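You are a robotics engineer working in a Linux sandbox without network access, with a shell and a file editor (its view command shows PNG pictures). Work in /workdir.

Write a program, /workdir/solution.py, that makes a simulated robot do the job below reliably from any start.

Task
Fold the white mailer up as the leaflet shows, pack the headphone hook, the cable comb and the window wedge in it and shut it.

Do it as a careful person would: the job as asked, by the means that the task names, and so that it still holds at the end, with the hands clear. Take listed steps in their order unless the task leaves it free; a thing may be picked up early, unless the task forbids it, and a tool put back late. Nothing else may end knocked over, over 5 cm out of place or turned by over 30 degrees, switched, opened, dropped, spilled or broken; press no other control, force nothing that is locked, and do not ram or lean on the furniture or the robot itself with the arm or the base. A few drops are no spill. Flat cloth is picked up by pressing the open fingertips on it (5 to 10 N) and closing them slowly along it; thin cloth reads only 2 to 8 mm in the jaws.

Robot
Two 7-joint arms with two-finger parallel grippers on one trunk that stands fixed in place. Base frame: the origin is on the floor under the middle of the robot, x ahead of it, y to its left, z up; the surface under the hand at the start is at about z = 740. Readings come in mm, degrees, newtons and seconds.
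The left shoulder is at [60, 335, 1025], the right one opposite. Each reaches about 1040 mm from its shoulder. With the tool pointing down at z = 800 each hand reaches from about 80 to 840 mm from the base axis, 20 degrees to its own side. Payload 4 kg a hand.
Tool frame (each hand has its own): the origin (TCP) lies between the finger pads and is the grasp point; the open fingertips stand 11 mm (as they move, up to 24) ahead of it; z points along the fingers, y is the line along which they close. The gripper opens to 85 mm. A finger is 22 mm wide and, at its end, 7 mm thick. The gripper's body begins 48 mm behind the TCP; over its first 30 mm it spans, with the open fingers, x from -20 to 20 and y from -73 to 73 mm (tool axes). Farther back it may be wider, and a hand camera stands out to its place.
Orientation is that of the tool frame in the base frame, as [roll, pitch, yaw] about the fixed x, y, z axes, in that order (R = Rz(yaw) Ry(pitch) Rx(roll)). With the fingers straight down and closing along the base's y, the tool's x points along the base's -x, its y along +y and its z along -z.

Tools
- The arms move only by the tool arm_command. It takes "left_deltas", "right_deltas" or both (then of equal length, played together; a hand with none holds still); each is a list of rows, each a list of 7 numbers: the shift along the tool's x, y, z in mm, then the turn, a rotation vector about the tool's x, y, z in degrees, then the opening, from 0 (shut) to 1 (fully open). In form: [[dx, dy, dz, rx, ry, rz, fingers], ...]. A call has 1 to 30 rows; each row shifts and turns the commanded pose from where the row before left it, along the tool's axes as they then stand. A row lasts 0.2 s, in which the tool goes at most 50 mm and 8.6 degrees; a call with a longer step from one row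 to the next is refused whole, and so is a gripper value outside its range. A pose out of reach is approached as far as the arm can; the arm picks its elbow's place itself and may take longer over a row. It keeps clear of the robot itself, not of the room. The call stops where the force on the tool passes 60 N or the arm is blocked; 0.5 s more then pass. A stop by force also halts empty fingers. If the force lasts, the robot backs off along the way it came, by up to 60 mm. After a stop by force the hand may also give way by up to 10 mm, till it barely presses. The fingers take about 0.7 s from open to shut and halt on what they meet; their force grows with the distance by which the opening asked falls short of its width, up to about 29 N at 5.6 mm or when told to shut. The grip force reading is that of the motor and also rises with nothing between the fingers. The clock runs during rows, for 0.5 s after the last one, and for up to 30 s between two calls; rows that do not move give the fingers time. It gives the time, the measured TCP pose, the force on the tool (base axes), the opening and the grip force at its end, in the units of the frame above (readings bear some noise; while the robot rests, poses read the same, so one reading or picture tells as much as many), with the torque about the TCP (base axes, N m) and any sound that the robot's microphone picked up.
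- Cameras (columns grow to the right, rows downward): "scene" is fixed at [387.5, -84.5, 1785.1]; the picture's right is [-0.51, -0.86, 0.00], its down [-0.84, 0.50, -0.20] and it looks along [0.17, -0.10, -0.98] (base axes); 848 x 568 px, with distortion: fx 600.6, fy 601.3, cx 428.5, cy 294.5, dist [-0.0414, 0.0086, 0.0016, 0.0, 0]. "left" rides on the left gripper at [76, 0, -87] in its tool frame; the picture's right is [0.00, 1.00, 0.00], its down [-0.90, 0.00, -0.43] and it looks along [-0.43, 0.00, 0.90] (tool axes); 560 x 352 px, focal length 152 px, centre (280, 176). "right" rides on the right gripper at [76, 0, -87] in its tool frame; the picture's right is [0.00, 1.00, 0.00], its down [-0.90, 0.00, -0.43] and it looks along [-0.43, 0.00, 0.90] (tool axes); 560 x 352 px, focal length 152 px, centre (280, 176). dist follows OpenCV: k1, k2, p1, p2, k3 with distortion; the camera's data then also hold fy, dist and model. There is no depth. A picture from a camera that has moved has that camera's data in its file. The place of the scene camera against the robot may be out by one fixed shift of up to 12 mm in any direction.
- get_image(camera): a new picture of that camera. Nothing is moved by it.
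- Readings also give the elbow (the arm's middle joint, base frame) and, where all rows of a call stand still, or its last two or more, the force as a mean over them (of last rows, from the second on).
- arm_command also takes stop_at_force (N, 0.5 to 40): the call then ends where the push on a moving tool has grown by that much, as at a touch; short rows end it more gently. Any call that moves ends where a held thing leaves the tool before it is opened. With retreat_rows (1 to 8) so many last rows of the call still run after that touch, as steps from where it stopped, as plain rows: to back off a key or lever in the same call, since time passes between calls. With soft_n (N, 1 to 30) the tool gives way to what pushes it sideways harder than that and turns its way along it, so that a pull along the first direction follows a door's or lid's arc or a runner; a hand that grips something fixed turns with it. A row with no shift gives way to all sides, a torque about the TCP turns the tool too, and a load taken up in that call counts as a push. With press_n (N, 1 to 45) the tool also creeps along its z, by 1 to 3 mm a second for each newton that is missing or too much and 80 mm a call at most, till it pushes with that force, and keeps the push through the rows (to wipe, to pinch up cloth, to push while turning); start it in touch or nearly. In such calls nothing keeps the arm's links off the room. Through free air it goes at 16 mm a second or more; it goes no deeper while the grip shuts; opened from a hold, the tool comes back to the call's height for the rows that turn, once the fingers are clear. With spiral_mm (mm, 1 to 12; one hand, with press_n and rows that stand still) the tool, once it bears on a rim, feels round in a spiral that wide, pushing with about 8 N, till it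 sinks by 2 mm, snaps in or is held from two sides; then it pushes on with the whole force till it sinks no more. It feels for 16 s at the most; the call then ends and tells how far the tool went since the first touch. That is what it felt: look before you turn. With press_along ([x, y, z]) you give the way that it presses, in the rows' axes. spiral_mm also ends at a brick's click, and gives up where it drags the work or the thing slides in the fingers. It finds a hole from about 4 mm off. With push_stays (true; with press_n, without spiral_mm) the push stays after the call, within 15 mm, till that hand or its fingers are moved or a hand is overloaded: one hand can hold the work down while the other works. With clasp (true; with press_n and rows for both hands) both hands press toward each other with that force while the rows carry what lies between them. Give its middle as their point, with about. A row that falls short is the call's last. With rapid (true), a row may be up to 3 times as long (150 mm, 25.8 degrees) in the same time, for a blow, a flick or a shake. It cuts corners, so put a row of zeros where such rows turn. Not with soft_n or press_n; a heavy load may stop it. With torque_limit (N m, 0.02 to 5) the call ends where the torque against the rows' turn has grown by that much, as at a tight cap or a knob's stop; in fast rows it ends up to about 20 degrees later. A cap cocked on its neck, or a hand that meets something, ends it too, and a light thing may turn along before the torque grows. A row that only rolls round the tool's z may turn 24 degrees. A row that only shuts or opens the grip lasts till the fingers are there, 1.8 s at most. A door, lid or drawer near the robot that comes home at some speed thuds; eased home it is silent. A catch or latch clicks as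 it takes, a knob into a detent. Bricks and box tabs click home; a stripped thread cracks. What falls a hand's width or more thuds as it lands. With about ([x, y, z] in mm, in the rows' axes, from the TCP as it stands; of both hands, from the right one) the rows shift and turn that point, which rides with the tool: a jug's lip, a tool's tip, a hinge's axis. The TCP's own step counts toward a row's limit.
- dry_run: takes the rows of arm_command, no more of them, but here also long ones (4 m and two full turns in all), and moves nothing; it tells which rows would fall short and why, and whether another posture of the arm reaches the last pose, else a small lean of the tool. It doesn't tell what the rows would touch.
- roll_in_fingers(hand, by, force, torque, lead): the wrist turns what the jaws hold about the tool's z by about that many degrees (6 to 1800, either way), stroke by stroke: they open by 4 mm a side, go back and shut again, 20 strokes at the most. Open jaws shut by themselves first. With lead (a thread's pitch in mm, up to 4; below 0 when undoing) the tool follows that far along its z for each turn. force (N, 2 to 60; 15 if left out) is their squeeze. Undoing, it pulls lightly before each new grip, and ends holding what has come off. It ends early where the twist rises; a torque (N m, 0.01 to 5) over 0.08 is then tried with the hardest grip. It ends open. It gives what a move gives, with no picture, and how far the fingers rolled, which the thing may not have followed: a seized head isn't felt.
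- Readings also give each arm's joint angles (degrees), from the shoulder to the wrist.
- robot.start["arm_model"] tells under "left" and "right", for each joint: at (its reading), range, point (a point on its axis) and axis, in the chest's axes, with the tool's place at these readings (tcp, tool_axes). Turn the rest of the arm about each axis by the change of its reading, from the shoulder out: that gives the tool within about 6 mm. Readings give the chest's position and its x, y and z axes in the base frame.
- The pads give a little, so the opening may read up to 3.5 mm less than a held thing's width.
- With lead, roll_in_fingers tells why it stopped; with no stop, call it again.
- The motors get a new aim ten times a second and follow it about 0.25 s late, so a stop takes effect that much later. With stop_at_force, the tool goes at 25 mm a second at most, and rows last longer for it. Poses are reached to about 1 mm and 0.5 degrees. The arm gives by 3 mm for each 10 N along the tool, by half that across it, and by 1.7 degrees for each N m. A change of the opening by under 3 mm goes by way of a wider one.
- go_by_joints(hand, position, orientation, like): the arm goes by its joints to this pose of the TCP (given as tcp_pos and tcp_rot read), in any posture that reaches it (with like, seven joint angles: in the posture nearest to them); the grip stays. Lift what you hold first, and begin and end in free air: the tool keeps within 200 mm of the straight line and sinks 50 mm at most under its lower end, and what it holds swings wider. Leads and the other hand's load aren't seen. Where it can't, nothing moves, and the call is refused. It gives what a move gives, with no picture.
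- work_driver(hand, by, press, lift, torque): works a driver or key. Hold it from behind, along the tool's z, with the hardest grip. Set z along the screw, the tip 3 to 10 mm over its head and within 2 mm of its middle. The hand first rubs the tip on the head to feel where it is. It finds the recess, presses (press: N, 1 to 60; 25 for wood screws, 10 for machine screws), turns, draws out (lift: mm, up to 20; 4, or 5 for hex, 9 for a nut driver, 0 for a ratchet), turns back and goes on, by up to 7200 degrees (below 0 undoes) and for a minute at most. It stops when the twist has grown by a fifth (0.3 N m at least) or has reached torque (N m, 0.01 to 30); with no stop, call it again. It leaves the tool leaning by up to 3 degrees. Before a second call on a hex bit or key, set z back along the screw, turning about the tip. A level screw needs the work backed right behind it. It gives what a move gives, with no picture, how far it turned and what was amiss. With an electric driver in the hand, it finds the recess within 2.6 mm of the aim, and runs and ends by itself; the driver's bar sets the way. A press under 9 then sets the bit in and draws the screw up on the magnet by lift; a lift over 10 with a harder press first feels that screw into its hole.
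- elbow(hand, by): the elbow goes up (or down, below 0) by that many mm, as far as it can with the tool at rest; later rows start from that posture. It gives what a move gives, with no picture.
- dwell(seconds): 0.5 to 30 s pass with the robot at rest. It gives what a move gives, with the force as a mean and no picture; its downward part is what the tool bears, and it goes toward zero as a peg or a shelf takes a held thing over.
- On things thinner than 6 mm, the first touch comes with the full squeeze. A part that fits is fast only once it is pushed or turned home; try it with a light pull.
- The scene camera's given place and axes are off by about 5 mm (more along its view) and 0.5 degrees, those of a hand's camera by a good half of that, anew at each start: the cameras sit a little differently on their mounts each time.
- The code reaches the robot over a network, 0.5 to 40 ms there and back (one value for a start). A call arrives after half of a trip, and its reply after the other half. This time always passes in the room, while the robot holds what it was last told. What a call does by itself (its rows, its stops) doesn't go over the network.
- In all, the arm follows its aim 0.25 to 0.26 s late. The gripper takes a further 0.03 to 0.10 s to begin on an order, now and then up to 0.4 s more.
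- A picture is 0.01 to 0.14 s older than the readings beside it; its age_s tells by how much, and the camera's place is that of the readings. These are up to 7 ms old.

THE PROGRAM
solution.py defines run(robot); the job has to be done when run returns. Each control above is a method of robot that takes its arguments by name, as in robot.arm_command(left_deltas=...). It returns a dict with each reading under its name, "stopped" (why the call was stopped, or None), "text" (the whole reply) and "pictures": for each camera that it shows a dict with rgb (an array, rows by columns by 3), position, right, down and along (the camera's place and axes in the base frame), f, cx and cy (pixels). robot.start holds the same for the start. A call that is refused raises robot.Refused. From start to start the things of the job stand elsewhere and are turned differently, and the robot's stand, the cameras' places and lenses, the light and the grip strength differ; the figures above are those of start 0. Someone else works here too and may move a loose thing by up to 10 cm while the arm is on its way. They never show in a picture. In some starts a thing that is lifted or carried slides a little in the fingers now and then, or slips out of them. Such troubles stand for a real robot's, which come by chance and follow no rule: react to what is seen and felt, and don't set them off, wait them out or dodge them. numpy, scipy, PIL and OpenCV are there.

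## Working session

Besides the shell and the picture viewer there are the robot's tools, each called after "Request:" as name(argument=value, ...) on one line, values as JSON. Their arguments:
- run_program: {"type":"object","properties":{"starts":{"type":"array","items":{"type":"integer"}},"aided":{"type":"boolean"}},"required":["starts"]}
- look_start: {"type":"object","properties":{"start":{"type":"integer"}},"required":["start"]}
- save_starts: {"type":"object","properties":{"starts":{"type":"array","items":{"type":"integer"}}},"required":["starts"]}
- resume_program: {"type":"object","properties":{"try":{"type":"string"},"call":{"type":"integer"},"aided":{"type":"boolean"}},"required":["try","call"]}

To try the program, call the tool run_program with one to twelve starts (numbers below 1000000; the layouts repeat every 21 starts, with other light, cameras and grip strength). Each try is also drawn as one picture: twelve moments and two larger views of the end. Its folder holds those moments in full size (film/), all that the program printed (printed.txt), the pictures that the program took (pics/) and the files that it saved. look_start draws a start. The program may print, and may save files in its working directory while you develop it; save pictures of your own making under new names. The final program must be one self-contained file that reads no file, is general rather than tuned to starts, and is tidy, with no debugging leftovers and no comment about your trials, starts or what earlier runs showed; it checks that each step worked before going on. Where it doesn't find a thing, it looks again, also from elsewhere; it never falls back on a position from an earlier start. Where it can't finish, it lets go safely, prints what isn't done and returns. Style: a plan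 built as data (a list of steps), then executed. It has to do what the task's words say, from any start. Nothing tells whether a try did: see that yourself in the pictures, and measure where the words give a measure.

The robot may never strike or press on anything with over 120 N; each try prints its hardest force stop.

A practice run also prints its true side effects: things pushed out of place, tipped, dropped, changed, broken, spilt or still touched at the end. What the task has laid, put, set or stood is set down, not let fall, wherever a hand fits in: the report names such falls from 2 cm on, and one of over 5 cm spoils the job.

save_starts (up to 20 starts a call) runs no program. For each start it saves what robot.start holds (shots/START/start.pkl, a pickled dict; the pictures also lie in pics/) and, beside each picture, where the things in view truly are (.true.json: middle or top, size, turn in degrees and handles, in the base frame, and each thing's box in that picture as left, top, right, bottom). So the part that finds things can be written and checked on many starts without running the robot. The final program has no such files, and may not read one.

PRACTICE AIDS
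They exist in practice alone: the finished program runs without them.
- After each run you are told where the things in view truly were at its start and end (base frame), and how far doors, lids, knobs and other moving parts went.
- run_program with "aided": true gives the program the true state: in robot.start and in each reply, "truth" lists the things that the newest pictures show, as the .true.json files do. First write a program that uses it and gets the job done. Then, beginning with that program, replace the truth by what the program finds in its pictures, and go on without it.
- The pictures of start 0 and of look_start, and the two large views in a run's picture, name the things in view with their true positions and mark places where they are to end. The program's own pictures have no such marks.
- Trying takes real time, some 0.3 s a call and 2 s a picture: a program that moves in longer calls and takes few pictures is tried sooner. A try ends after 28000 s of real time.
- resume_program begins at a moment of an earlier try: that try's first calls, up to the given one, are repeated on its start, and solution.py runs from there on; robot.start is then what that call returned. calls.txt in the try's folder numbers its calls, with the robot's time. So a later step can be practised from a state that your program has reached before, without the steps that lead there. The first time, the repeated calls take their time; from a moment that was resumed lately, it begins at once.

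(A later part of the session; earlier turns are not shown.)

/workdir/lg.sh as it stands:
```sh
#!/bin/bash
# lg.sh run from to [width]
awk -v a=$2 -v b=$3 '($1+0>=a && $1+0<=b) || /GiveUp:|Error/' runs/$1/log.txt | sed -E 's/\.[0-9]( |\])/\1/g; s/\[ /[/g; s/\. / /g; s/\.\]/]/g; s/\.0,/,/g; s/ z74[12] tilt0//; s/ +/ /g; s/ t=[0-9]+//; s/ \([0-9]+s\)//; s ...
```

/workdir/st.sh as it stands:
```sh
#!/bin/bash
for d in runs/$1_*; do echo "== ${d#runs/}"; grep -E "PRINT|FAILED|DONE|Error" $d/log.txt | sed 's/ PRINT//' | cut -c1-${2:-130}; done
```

Request:
run_program(starts=[10,17,13,4], aided=true)

```text
start 10: the program ran to its end; ended at 650 s after 509 calls; force stops 0; side effects: none; picture: runs/048_start10/film.png
truly, at the start (base frame, mm): white mailer middle [498.0, -157.0, 741.0], turned -75.0 degrees; headphone hook middle [715.0, -377.0, 748.0], turned -25.0 degrees; white mailer inside top [502.0, -156.0, 743.0], turned -75.0 degrees; cable comb middle [672.0, 113.0, 748.0], turned 21.0 degrees; window wedge middle [787.0, -270.0, 748.0], turned -8.0 degrees; white mailer left inner wall middle [448.0, 31.0, 741.0], turned to 0.0 degrees (shut 90.0, open 0.0); white mailer left wall top middle [457.0, -3.0, 741.0], turned to 0.0 degrees (shut 90.0, open 0.0); white mailer right inner wall middle [549.0, -344.0, 741.0], turned to 0.0 degrees (shut 90.0, open 0.0); white mailer right front ear middle [444.0, -290.0, 741.0], turned to -0.0 degrees (shut 90.0, open 0.0); white mailer right wall top middle [540.0, -311.0, 741.0], turned to 0.0 degrees (shut 90.0, open 0.0); white mailer left outer wall middle [466.0, -36.0, 741.0], turned to -0.0 degrees (shut 90.0, open 0.0); white mailer right outer wall middle [531.0, -278.0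, 741.0], turned to -0.0 degrees (shut 90.0, open 0.0); white mailer left back ear middle [552.0, -23.0, 741.0], turned to 0.0 degrees (shut 90.0, open 0.0); white mailer left front ear middle [385.0, -68.0, 741.0], turned to -0.0 degrees (shut 90.0, open 0.0); white mailer left lid wing middle [640.0, -10.0, 741.0], turned to 0.0 degrees (shut 90.0, open 0.0); white mailer right back ear middle [612.0, -245.0, 741.0], turned to 0.0 degrees (shut 90.0, open 0.0)
truly, at the end (base frame, mm): white mailer middle [565.0, -10.0, 741.0], turned -89.0 degrees; white mailer left wall top middle [564.0, 80.0, 804.0], turned to 93.1 degrees (shut 90.0, open 0.0); white mailer right wall top middle [567.0, -101.0, 805.0], turned to 89.3 degrees (shut 90.0, open 0.0); white mailer left outer wall middle [564.0, 83.0, 773.0], turned to 89.6 degrees (shut 90.0, open 0.0); white mailer right outer wall middle [567.0, -104.0, 773.0], turned to 89.6 degrees (shut 90.0, open 0.0); white mailer left inner wall middle [564.0, 76.0, 773.0], turned to 86.2 degrees (shut 90.0, open 0.0); white mailer right inner wall middle [567.0, -97.0, 774.0], turned to 90.0 degrees (shut 90.0, open 0.0); white mailer right lid wing middle [569.0, -89.0, 780.0], turned to 98.7 degrees (shut 90.0, open 0.0); white mailer lid middle [568.0, -10.0, 803.0], turned to 92.5 degrees (shut 90.0, open 0.0); white mailer front wall middle [508.0, -11.0, 773.0], turned to 89.1 degrees (shut 90.0, open 0.0); white mailer tuck flap middle [512.0, -11.0, 773.0], turned to 86.9 degrees (shut 90.0, open 0.0); white mailer back wall middle [622.0, -10.0, 773.0], turned to 89.3 degrees (shut 90.0, open 0.0)
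truly, parts that move: white mailer left inner wall turns from 90 (shut) to 0 (open) degrees: 0 at the start, 0 to 109.2 on the way, 86.2 at the end; white mailer left wall top turns from 90 (shut) to 0 (open) degrees: 0 at the start, -1.3 to 99.1 on the way, 93.1 at the end; white mailer right inner wall turns from 90 (shut) to 0 (open) degrees: 0 at the start, 0 to 121.3 on the way, 90 at the end; white mailer right front ear turns from 90 (shut) to 0 (open) degrees: -0 at the start, -5 to 158 on the way, 89.5 at the end; white mailer right wall top turns from 90 (shut) to 0 (open) degrees: 0 at the start, 0 to 92.5 on the way, 89.3 at the end; white mailer left outer wall turns from 90 (shut) to 0 (open) degrees: -0 at the start, -0.1 to 90.4 on the way, 89.6 at the end; white mailer right outer wall turns from 90 (shut) to 0 (open) degrees: -0 at the start, -0 to 90.4 on the way, 89.6 at the end; white mailer left back ear turns from 90 (shut) to 0 (open) degrees: 0 at the start, -38.2 to 156.2 on the way, 90 at the end

start 17: the program ran to its end; ended at 645 s after 516 calls; force stops 0; side effects: none; picture: runs/048_start17/film.png
truly, at the start (base frame, mm): white mailer middle [576.0, -19.0, 741.0], turned -107.0 degrees; headphone hook middle [632.0, -395.0, 748.0], turned -97.0 degrees; white mailer inside top [580.0, -20.0, 743.0], turned -107.0 degrees; cable comb middle [601.0, 286.0, 748.0], turned 123.0 degrees; window wedge middle [856.0, -304.0, 748.0], turned 117.0 degrees; white mailer left front ear middle [526.0, 116.0, 741.0], turned to -0.0 degrees (shut 90.0, open 0.0); white mailer right inner wall middle [521.0, -205.0, 741.0], turned to 0.0 degrees (shut 90.0, open 0.0); white mailer left inner wall middle [632.0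, 167.0, 741.0], turned to 0.0 degrees (shut 90.0, open 0.0); white mailer left wall top middle [622.0, 134.0, 741.0], turned to 0.0 degrees (shut 90.0, open 0.0); white mailer left outer wall middle [612.0, 101.0, 741.0], turned to -0.0 degrees (shut 90.0, open 0.0); white mailer right wall top middle [530.0, -172.0, 741.0], turned to 0.0 degrees (shut 90.0, open 0.0); white mailer right outer wall middle [540.0, -138.0, 741.0], turned to -0.0 degrees (shut 90.0, open 0.0); white mailer front wall middle [492.0, 6.0, 741.0], turned to 0.0 degrees (shut 90.0, open 0.0); white mailer right front ear middle [460.0, -104.0, 741.0], turned to -0.0 degrees (shut 90.0, open 0.0); white mailer right back ear middle [626.0, -154.0, 741.0], turned to 0.0 degrees (shut 90.0, open 0.0); white mailer left back ear middle [692.0, 66.0, 741.0], turned to 0.0 degrees (shut 90.0, open 0.0)
truly, at the end (base frame, mm): white mailer middle [548.0, -8.0, 741.0], turned -87.0 degrees; white mailer right wall top middle [553.0, -98.0, 804.0], turned to 93.7 degrees (shut 90.0, open 0.0); white mailer left wall top middle [544.0, 82.0, 805.0], turned to 89.5 degrees (shut 90.0, open 0.0); white mailer right outer wall middle [553.0, -101.0, 773.0], turned to 89.6 degrees (shut 90.0, open 0.0); white mailer left outer wall middle [543.0, 86.0, 773.0], turned to 89.6 degrees (shut 90.0, open 0.0); white mailer right inner wall middle [553.0, -94.0, 773.0], turned to 85.6 degrees (shut 90.0, open 0.0); white mailer left inner wall middle [544.0, 79.0, 774.0], turned to 89.8 degrees (shut 90.0, open 0.0); white mailer right lid wing middle [554.0, -87.0, 780.0], turned to 97.5 degrees (shut 90.0, open 0.0); white mailer lid middle [550.0, -8.0, 803.0], turned to 91.6 degrees (shut 90.0, open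 0.0); white mailer front wall middle [491.0, -11.0, 773.0], turned to 88.5 degrees (shut 90.0, open 0.0); white mailer tuck flap middle [495.0, -11.0, 773.0], turned to 87.9 degrees (shut 90.0, open 0.0); white mailer back wall middle [605.0, -5.0, 773.0], turned to 90.3 degrees (shut 90.0, open 0.0)
truly, parts that move: white mailer left front ear turns from 90 (shut) to 0 (open) degrees: -0 at the start, -13 to 157.8 on the way, 89.5 at the end; white mailer right inner wall turns from 90 (shut) to 0 (open) degrees: 0 at the start, 0 to 121.5 on the way, 85.6 at the end; white mailer left inner wall turns from 90 (shut) to 0 (open) degrees: 0 at the start, 0 to 109.2 on the way, 89.8 at the end; white mailer left wall top turns from 90 (shut) to 0 (open) degrees: 0 at the start, -1.2 to 90.3 on the way, 89.5 at the end; white mailer left outer wall turns from 90 (shut) to 0 (open) degrees: -0 at the start, -0 to 90.4 on the way, 89.6 at the end; white mailer right wall top turns from 90 (shut) to 0 (open) degrees: 0 at the start, 0 to 94.8 on the way, 93.7 at the end; white mailer right outer wall turns from 90 (shut) to 0 (open) degrees: -0 at the start, -0.1 to 90.5 on the way, 89.6 at the end; white mailer front wall turns from 90 (shut) to 0 (open) degrees: 0 at the start, 0 to 135.5 on the way, 88.5 at the end

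start 13: the program ran to its end; ended at 703 s after 566 calls; force stops 0; side effects: none; picture: runs/048_start13/film.png
truly, at the start (base frame, mm): white mailer middle [495.0, 50.0, 741.0], turned -108.0 degrees; headphone hook middle [774.0, -230.0, 748.0], turned -90.0 degrees; white mailer inside top [498.0, 49.0, 743.0], turned -108.0 degrees; cable comb middle [756.0, 283.0, 748.0], turned -49.0 degrees; window wedge middle [570.0, -171.0, 748.0], turned -160.0 degrees; white mailer right inner wall middle [434.0, -134.0, 741.0], turned to 0.0 degrees (shut 90.0, open 0.0); white mailer right back ear middle [541.0, -86.0, 741.0], turned to 0.0 degrees (shut 90.0, open 0.0); white mailer right wall top middle [445.0, -101.0, 741.0], turned to 0.0 degrees (shut 90.0, open 0.0); white mailer right outer wall middle [456.0, -68.0, 741.0], turned to -0.0 degrees (shut 90.0, open 0.0); white mailer right lid wing middle [628.0, -104.0, 741.0], turned to 0.0 degrees (shut 90.0, open 0.0); white mailer right front ear middle [376.0, -32.0, 741.0], turned to -0.0 degrees (shut 90.0, open 0.0); white mailer left front ear middle [448.0, 187.0, 741.0], turned to -0.0 degrees (shut 90.0, open 0.0); white mailer left inner wall middle [555.0, 235.0, 741.0], turned to 0.0 degrees (shut 90.0, open 0.0); white mailer left wall top middle [544.0, 202.0, 741.0], turned to 0.0 degrees (shut 90.0, open 0.0); white mailer back wall middle [578.0, 23.0, 741.0], turned to -0.0 degrees (shut 90.0, open 0.0); white mailer left outer wall middle [533.0, 169.0, 741.0], turned to -0.0 degrees (shut 90.0, open 0.0)
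truly, at the end (base frame, mm): white mailer middle [558.0, 8.0, 741.0], turned -89.0 degrees; white mailer left wall top middle [557.0, 98.0, 805.0], turned to 88.8 degrees (shut 90.0, open 0.0); white mailer right wall top middle [560.0, -82.0, 805.0], turned to 85.1 degrees (shut 90.0, open 0.0); white mailer left outer wall middle [557.0, 102.0, 773.0], turned to 89.6 degrees (shut 90.0, open 0.0); white mailer right outer wall middle [560.0, -85.0, 773.0], turned to 89.6 degrees (shut 90.0, open 0.0); white mailer left inner wall middle [557.0, 95.0, 774.0], turned to 90.5 degrees (shut 90.0, open 0.0); white mailer right inner wall middle [560.0, -78.0, 774.0], turned to 94.3 degrees (shut 90.0, open 0.0); white mailer right lid wing middle [561.0, -70.0, 779.0], turned to 98.8 degrees (shut 90.0, open 0.0); white mailer lid middle [559.0, 8.0, 802.0], turned to 91.2 degrees (shut 90.0, open 0.0); white mailer front wall middle [501.0, 7.0, 773.0], turned to 89.0 degrees (shut 90.0, open 0.0); white mailer tuck flap middle [504.0, 7.0, 772.0], turned to 88.4 degrees (shut 90.0, open 0.0); white mailer back wall middle [614.0, 9.0, 773.0], turned to 91.2 degrees (shut 90.0, open 0.0)
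truly, parts that move: white mailer right inner wall turns from 90 (shut) to 0 (open) degrees: 0 at the start, 0 to 121 on the way, 94.3 at the end; white mailer right back ear turns from 90 (shut) to 0 (open) degrees: 0 at the start, -32.7 to 158 on the way, 89.9 at the end; white mailer right wall top turns from 90 (shut) to 0 (open) degrees: 0 at the start, 0 to 87.1 on the way, 85.1 at the end; white mailer right outer wall turns from 90 (shut) to 0 (open) degrees: -0 at the start, -0 to 90.4 on the way, 89.6 at the end; white mailer right lid wing turns from 90 (shut) to 0 (open) degrees: 0 at the start, 0 to 171.9 on the way, 98.8 at the end; white mailer right front ear turns from 90 (shut) to 0 (open) degrees: -0 at the start, -3.2 to 157.5 on the way, 89.5 at the end; white mailer left front ear turns from 90 (shut) to 0 (open) degrees: -0 at the start, -3.2 to 160.9 on the way, 89.5 at the end; white mailer left inner wall turns from 90 (shut) to 0 (open) degrees: 0 at the start, 0 to 109.8 on the way, 90.5 at the end

start 4: the program ran to its end; ended at 666 s after 528 calls; force stops 0; side effects: none; picture: runs/048_start4/film.png
truly, at the start (base frame, mm): white mailer middle [561.0, 2.0, 741.0], turned -64.0 degrees; headphone hook middle [889.0, -206.0, 748.0], turned -48.0 degrees; white mailer inside top [564.0, 3.0, 743.0], turned -64.0 degrees; cable comb middle [631.0, 307.0, 748.0], turned 136.0 degrees; window wedge middle [693.0, -263.0, 748.0], turned -112.0 degrees; white mailer right front ear middle [532.0, -140.0, 741.0], turned to -0.0 degrees (shut 90.0, open 0.0); white mailer right wall top middle [630.0, -142.0, 741.0], turned to 0.0 degrees (shut 90.0, open 0.0); white mailer right inner wall middle [645.0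, -173.0, 741.0], turned to 0.0 degrees (shut 90.0, open 0.0); white mailer right outer wall middle [615.0, -111.0, 741.0], turned to -0.0 degrees (shut 90.0, open 0.0); white mailer left inner wall middle [477.0, 177.0, 741.0], turned to 0.0 degrees (shut 90.0, open 0.0); white mailer front wall middle [482.0, -36.0, 741.0], turned to 0.0 degrees (shut 90.0, open 0.0); white mailer left wall top middle [491.0, 146.0, 741.0], turned to 0.0 degrees (shut 90.0, open 0.0); white mailer left outer wall middle [506.0, 114.0, 741.0], turned to -0.0 degrees (shut 90.0, open 0.0); white mailer left front ear middle [433.0, 68.0, 741.0], turned to -0.0 degrees (shut 90.0, open 0.0); white mailer left back ear middle [589.0, 143.0, 741.0], turned to 0.0 degrees (shut 90.0, open 0.0); white mailer right back ear middle [689.0, -64.0, 741.0], turned to 0.0 degrees (shut 90.0, open 0.0)
truly, at the end (base frame, mm): white mailer middle [570.0, 9.0, 741.0], turned -87.0 degrees; white mailer right wall top middle [575.0, -81.0, 805.0], turned to 88.9 degrees (shut 90.0, open 0.0); white mailer left wall top middle [565.0, 99.0, 804.0], turned to 92.7 degrees (shut 90.0, open 0.0); white mailer right outer wall middle [575.0, -84.0, 773.0], turned to 89.6 degrees (shut 90.0, open 0.0); white mailer left outer wall middle [565.0, 103.0, 773.0], turned to 89.6 degrees (shut 90.0, open 0.0); white mailer right lid wing middle [577.0, -71.0, 780.0], turned to 93.3 degrees (shut 90.0, open 0.0); white mailer right inner wall middle [574.0, -77.0, 774.0], turned to 90.5 degrees (shut 90.0, open 0.0); white mailer left inner wall middle [565.0, 95.0, 773.0], turned to 86.7 degrees (shut 90.0, open 0.0); white mailer lid middle [572.0, 9.0, 803.0], turned to 91.8 degrees (shut 90.0, open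 0.0); white mailer tuck flap middle [517.0, 6.0, 774.0], turned to 87.6 degrees (shut 90.0, open 0.0); white mailer front wall middle [513.0, 6.0, 773.0], turned to 89.4 degrees (shut 90.0, open 0.0); white mailer back wall middle [627.0, 12.0, 773.0], turned to 89.3 degrees (shut 90.0, open 0.0)
truly, parts that move: white mailer right front ear turns from 90 (shut) to 0 (open) degrees: -0 at the start, -3.9 to 158.9 on the way, 89.5 at the end; white mailer right wall top turns from 90 (shut) to 0 (open) degrees: 0 at the start, 0 to 92 on the way, 88.9 at the end; white mailer right inner wall turns from 90 (shut) to 0 (open) degrees: 0 at the start, 0 to 121.7 on the way, 90.5 at the end; white mailer right outer wall turns from 90 (shut) to 0 (open) degrees: -0 at the start, -0.1 to 90.4 on the way, 89.6 at the end; white mailer left inner wall turns from 90 (shut) to 0 (open) degrees: 0 at the start, 0 to 109.5 on the way, 86.7 at the end; white mailer front wall turns from 90 (shut) to 0 (open) degrees: 0 at the start, 0 to 136.7 on the way, 89.4 at the end; white mailer left wall top turns from 90 (shut) to 0 (open) degrees: 0 at the start, -1.2 to 98.2 on the way, 92.7 at the end; white mailer left outer wall turns from 90 (shut) to 0 (open) degrees: -0 at the start, -0 to 90.4 on the way, 89.6 at the end
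```

```bash
cd /workdir; ./st.sh 048 170; for s in 10 17 13 4; do echo "-- $s"; ./lg.sh 048_start$s 0 999 130 | grep -E "PEEK (tilted|back up|back over|righted|down|tuck over|wing over)|LOOK (lift_back|fold_back|right_back|shut_lid|close_side)" | sed -E 's/ (oR|oL|tR|tL|iR|iL)=(8[5-9]|9[0-5])\??//g'; done
```

```text
== 048_start10
364 pack the cable comb: the cable comb is not in the fingers
509 DONE
== 048_start13
85 get the window wedge out of the way: the window wedge is not in the fingers
529 shut the lid: the lid panel stands at only 80 degrees
566 DONE
== 048_start17
191 fold the left ears in: the front ear L panel stands at only -1 degrees
516 DONE
== 048_start4
207 fold the left ears in: the front ear L panel stands at only -0 degrees
528 DONE
-- 10
112 PEEK tilted F=88 tL=7 | err[-0 -7 0 ] z785 tilt17
121 LOOK lift_back F=79 B=17 wR=33 | [482 -9 -86] q0.75 err[-0 -0 0]
125 PEEK back up F=80 B=96 L=5 wR=15 | err[-3 -2 -2]
130 LOOK lift_back F=79 B=45 wR=14 | [483 -8 -83] q0.66 err[-0 -0 0]
139 PEEK back over F=76 B=151 L=3 beL=-38 beR=-38 wR=10 | err[-0 -0 0]
146 LOOK fold_back F=86? B=89? beR=-18 wR=11 beL=-18? | [483 -8 -83] q0.61 err[-0 -0 0]
216 PEEK tilted F=77 B=69 oR=5 | err[1 -1 0] z774 tilt16
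241 PEEK tilted F=74 B=71 oL=45 | err[2 1 0] z771 tilt18
263 PEEK righted F=91 B=89 oL=44 wR=7 | err[0 -0 0] z742 tilt1
268 LOOK right_back_wall B=88 oR=48? tR=59? iR=26? wR=11? oL=45 | [559 -8 -90] q0.51 err[0 0 0]
291 LOOK close_side B=88? wR=11 oL=45 | [558 -10 -91] q0.66 err[0 -0 0]
326 LOOK close_side B=88? wR=10/86 | [571 -13 -89] q0.65 err[0 -0 -0]
434 PEEK tuck over F=89 B=85 L=-9 T=112 wR=11 | err[-0 0 -0]
454 PEEK wing over L=-6 T=61 wR=172 | err[2 0 1 ]
472 PEEK wing over L=-6 T=61 wL=172 wR=99 | err[2 -1 -1]
503 PEEK down F=89 B=89 L=92 T=87 wL=100 wR=99 | err[-0 -2 0]
508 LOOK shut_lid B=88 L=91 wR=98 wL=100 | [565 -11 -89 ] q0.44 err[0 -1 -0 ]
-- 17
111 PEEK tilted F=89 tL=8 | err[-0 -7 -0] z786 tilt17
120 LOOK lift_back F=78 B=17 wR=32 | [535 -8 -86] q0.71 err[-0 -0 0]
124 PEEK back up F=79 B=96 L=4 wR=15 | err[-3 -1 -2]
129 LOOK lift_back F=78 B=46 wR=14 | [536 -6 -84] q0.60 err[0 0 -0]
138 PEEK back over F=77 B=149 L=5 beL=-29 beR=-29 wR=13 | err[0 0 -0]
145 LOOK fold_back F=77? B=88? beR=-13 wR=13 beL=-13? | [535 -6 -84] q0.55 err[-0 0 -0]
239 PEEK tilted F=77 B=69 oR=5 | err[2 -0 0] z773 tilt15
264 PEEK tilted F=75 B=71 oL=45 | err[2 1 0] z770 tilt18
287 PEEK righted F=91 B=89 oL=45 wR=8 | err[0 0 0] z742 tilt1
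292 LOOK right_back_wall B=84 oR=48? tR=58? iR=27? wR=11? oL=45 | [551 -6 -89] q0.44 err[-0 0 0]
316 LOOK close_side B=85? wR=10 oL=45 | [551 -5 -89] q0.59 err[-0 1 0]
351 LOOK close_side B=85? L=-3? beR=85/90/85/95 wR=10 | [558 -6 -89] q0.53 err[0 0 -0]
440 PEEK tuck over F=90 B=84 L=-10 T=112 wR=10 | err[0 0 -0]
460 PEEK wing over B=90 L=-6 T=60 tR=84 wR=170 | err[0 1 0] z743 tilt1
478 PEEK wing over L=-6 T=60 wL=166 wR=98 | err[4 0 -2]
510 PEEK down F=88 B=90 L=92 T=88 wL=95 wR=98 | err[1 -0 -0]
515 LOOK shut_lid B=92 L=88/86 wR=97 wL=95 | [550 -6 -86] q0.26 err[2 1 0]
-- 13
150 PEEK tilted F=88 tL=8 | err[-0 -8 0] z786 tilt17
159 LOOK lift_back F=78 B=17 L=3 wR=32 | [475 20 -86] q0.72 err[0 -0 0]
163 PEEK back up F=79 B=96 L=5 wR=15 | err[-3 -2 -2]
168 LOOK lift_back F=82 B=46 wR=14 | [475 21 -84] q0.66 err[-0 -0 -0]
177 PEEK back over F=76 B=149 L=4 beL=-33 beR=-33 wR=11 | err[-0 -0 -0]
183 LOOK fold_back F=75? B=89? beR=-15 wR=11 beL=-15? | [475 21 -84] q0.65 err[-0 -0 -0]
253 PEEK tilted F=77 B=69 oR=5 | err[2 -1 -0] z772 tilt15
278 PEEK tilted F=75 B=71 oL=42 | err[3 2 -0] z771 tilt18
301 PEEK righted F=90 B=89 oL=42 wR=7 | err[-0 -0 -0] z742 tilt1
306 LOOK right_back_wall B=84 oR=47 tR=60? iR=27? wR=12? oL=43 | [558 13 -91] q0.63 err[0 -0 -0]
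331 LOOK close_side B=85? wR=11 oL=42 | [558 13 -91] q0.66 err[0 -0 -0]
366 LOOK close_side B=86? L=-3?/86 wR=11 | [565 13 -90] q0.58 err[0 0 0]
455 PEEK tuck over F=89 B=84 L=-11 T=111 wR=11 | err[0 -0 -0]
475 PEEK wing over L=-6 T=60 wR=172 | err[2 1 1]
493 PEEK wing over L=-6 T=60 wL=171 wR=99 | err[5 -2 -2]
523 PEEK down F=89 B=91 L=81 T=97 wL=98 wR=100 | err[-2 -0 -0]
528 LOOK shut_lid B=91 L=80 T=90/98/85/94 wR=99 wL=98 | [559 6 -88] q0.43 err[0 -1 0]
560 PEEK down F=89 B=91 L=91 T=88 wR=99 | err[1 -2 0]
565 LOOK shut_lid B=91 L=90/85/94 wR=99/90 wL=98? | [558 5 -88] q0.38 err[0 -2 0]
-- 4
128 PEEK tilted F=88 tL=8 | err[0 -7 0] z786 tilt17
137 LOOK lift_back F=79 B=17 wR=32 | [536 7 -86] q0.66 err[-0 0 0]
141 PEEK back up F=79 B=96 L=5 wR=15 | err[-3 -1 -2]
146 LOOK lift_back F=79 B=46 wR=14 | [536 8 -84] q0.61 err[-0 0 -0]
155 PEEK back over F=77 B=149 L=4 beL=-33 beR=-33 wR=11 | err[-0 0 -0]
161 LOOK fold_back F=86? B=89? beR=-15 wR=11 beL=-15? | [537 8 -84] q0.53 err[-0 0 -0]
255 PEEK tilted F=77 B=68 oR=5 | err[1 -0 -0] z773 tilt16
280 PEEK tilted F=74 B=71 oL=42 | err[1 0 -0] z771 tilt18
302 PEEK righted F=91 B=89 oL=42 wR=7 | err[-0 -0 -0] z742 tilt1
307 LOOK right_back_wall B=88 oR=48? tR=59? iR=26? wR=10? oL=41 | [551 5 -90] q0.50 err[0 -0 -0]
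330 LOOK close_side B=88? wR=10 oL=41 | [550 5 -90] q0.65 err[-0 -0 -0]
365 LOOK close_side B=88? L=-3? wR=10 | [572 5 -90] q0.58 err[-0 -0 -0]
454 PEEK tuck over F=90 B=85 L=-7 T=110 wR=11 | err[-0 -0 -0]
474 PEEK wing over L=-6 T=59 wR=163 | err[-0 0 -0] z744 tilt2
492 PEEK wing over L=-6 T=59 wL=169 wR=93 | err[3 -0 -2 ]
522 PEEK down F=89 B=89 L=92 T=88 wL=98 wR=93 | err[-0 -1 -0]
527 LOOK shut_lid B=89 L=91 wL=98 | [570 10 -86] q0.22 err[0 1 0]
```

```bash
cd /workdir; ls; wc -l src/*.py; cat mk.sh lg.sh st.sh
```

```text
__pycache__
geo0.py
last.sh
lg.sh
lib1.py
main.py
mk.sh
old
pics
runs
shots
solution.py
src
st.sh
start0
steps1.py
tmp
   147 src/arms.py
    94 src/bench.py
    50 src/coll.py
    87 src/dev.py
   108 src/fake.py
   483 src/fold.py
   112 src/geo.py
    33 src/kin.py
    71 src/main.py
   175 src/pack.py
   271 src/see.py
   103 src/shut.py
    25 src/t1.py
    21 src/t2.py
    24 src/t3.py
    25 src/t4.py
    89 src/things.py
    16 src/ts.py
  1934 total
#!/bin/bash
# mk.sh [final | extra.py]
cd /workdir/src; ALL="geo.py see.py things.py arms.py bench.py fold.py pack.py shut.py main.py"
if [ "$1" = final ]; then cat $ALL | grep -v 'b\.peek(' > ../solution.py; else cat $ALL dev.py $1 > ../solution.py; fi; python3 -m py_compile ../solution.py
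#!/bin/bash
# lg.sh run from to [width]
awk -v a=$2 -v b=$3 '($1+0>=a && $1+0<=b) || /GiveUp:|Error/' runs/$1/log.txt | sed -E 's/\.[0-9]( |\])/\1/g; s/\[ /[/g; s/\. / /g; s/\.\]/]/g; s/\.0,/,/g; s/ z74[12] tilt0//; s/ +/ /g; s/ t=[0-9]+//; s/ \([0-9]+s\)//; s/ ?\?[a-zA-Z,]*$//' | cut -c1-${4:-200}
#!/bin/bash
for d in runs/$1_*; do echo "== ${d#runs/}"; grep -E "PRINT|FAILED|DONE|Error" $d/log.txt | sed 's/ PRINT//' | cut -c1-${2:-130}; done
```

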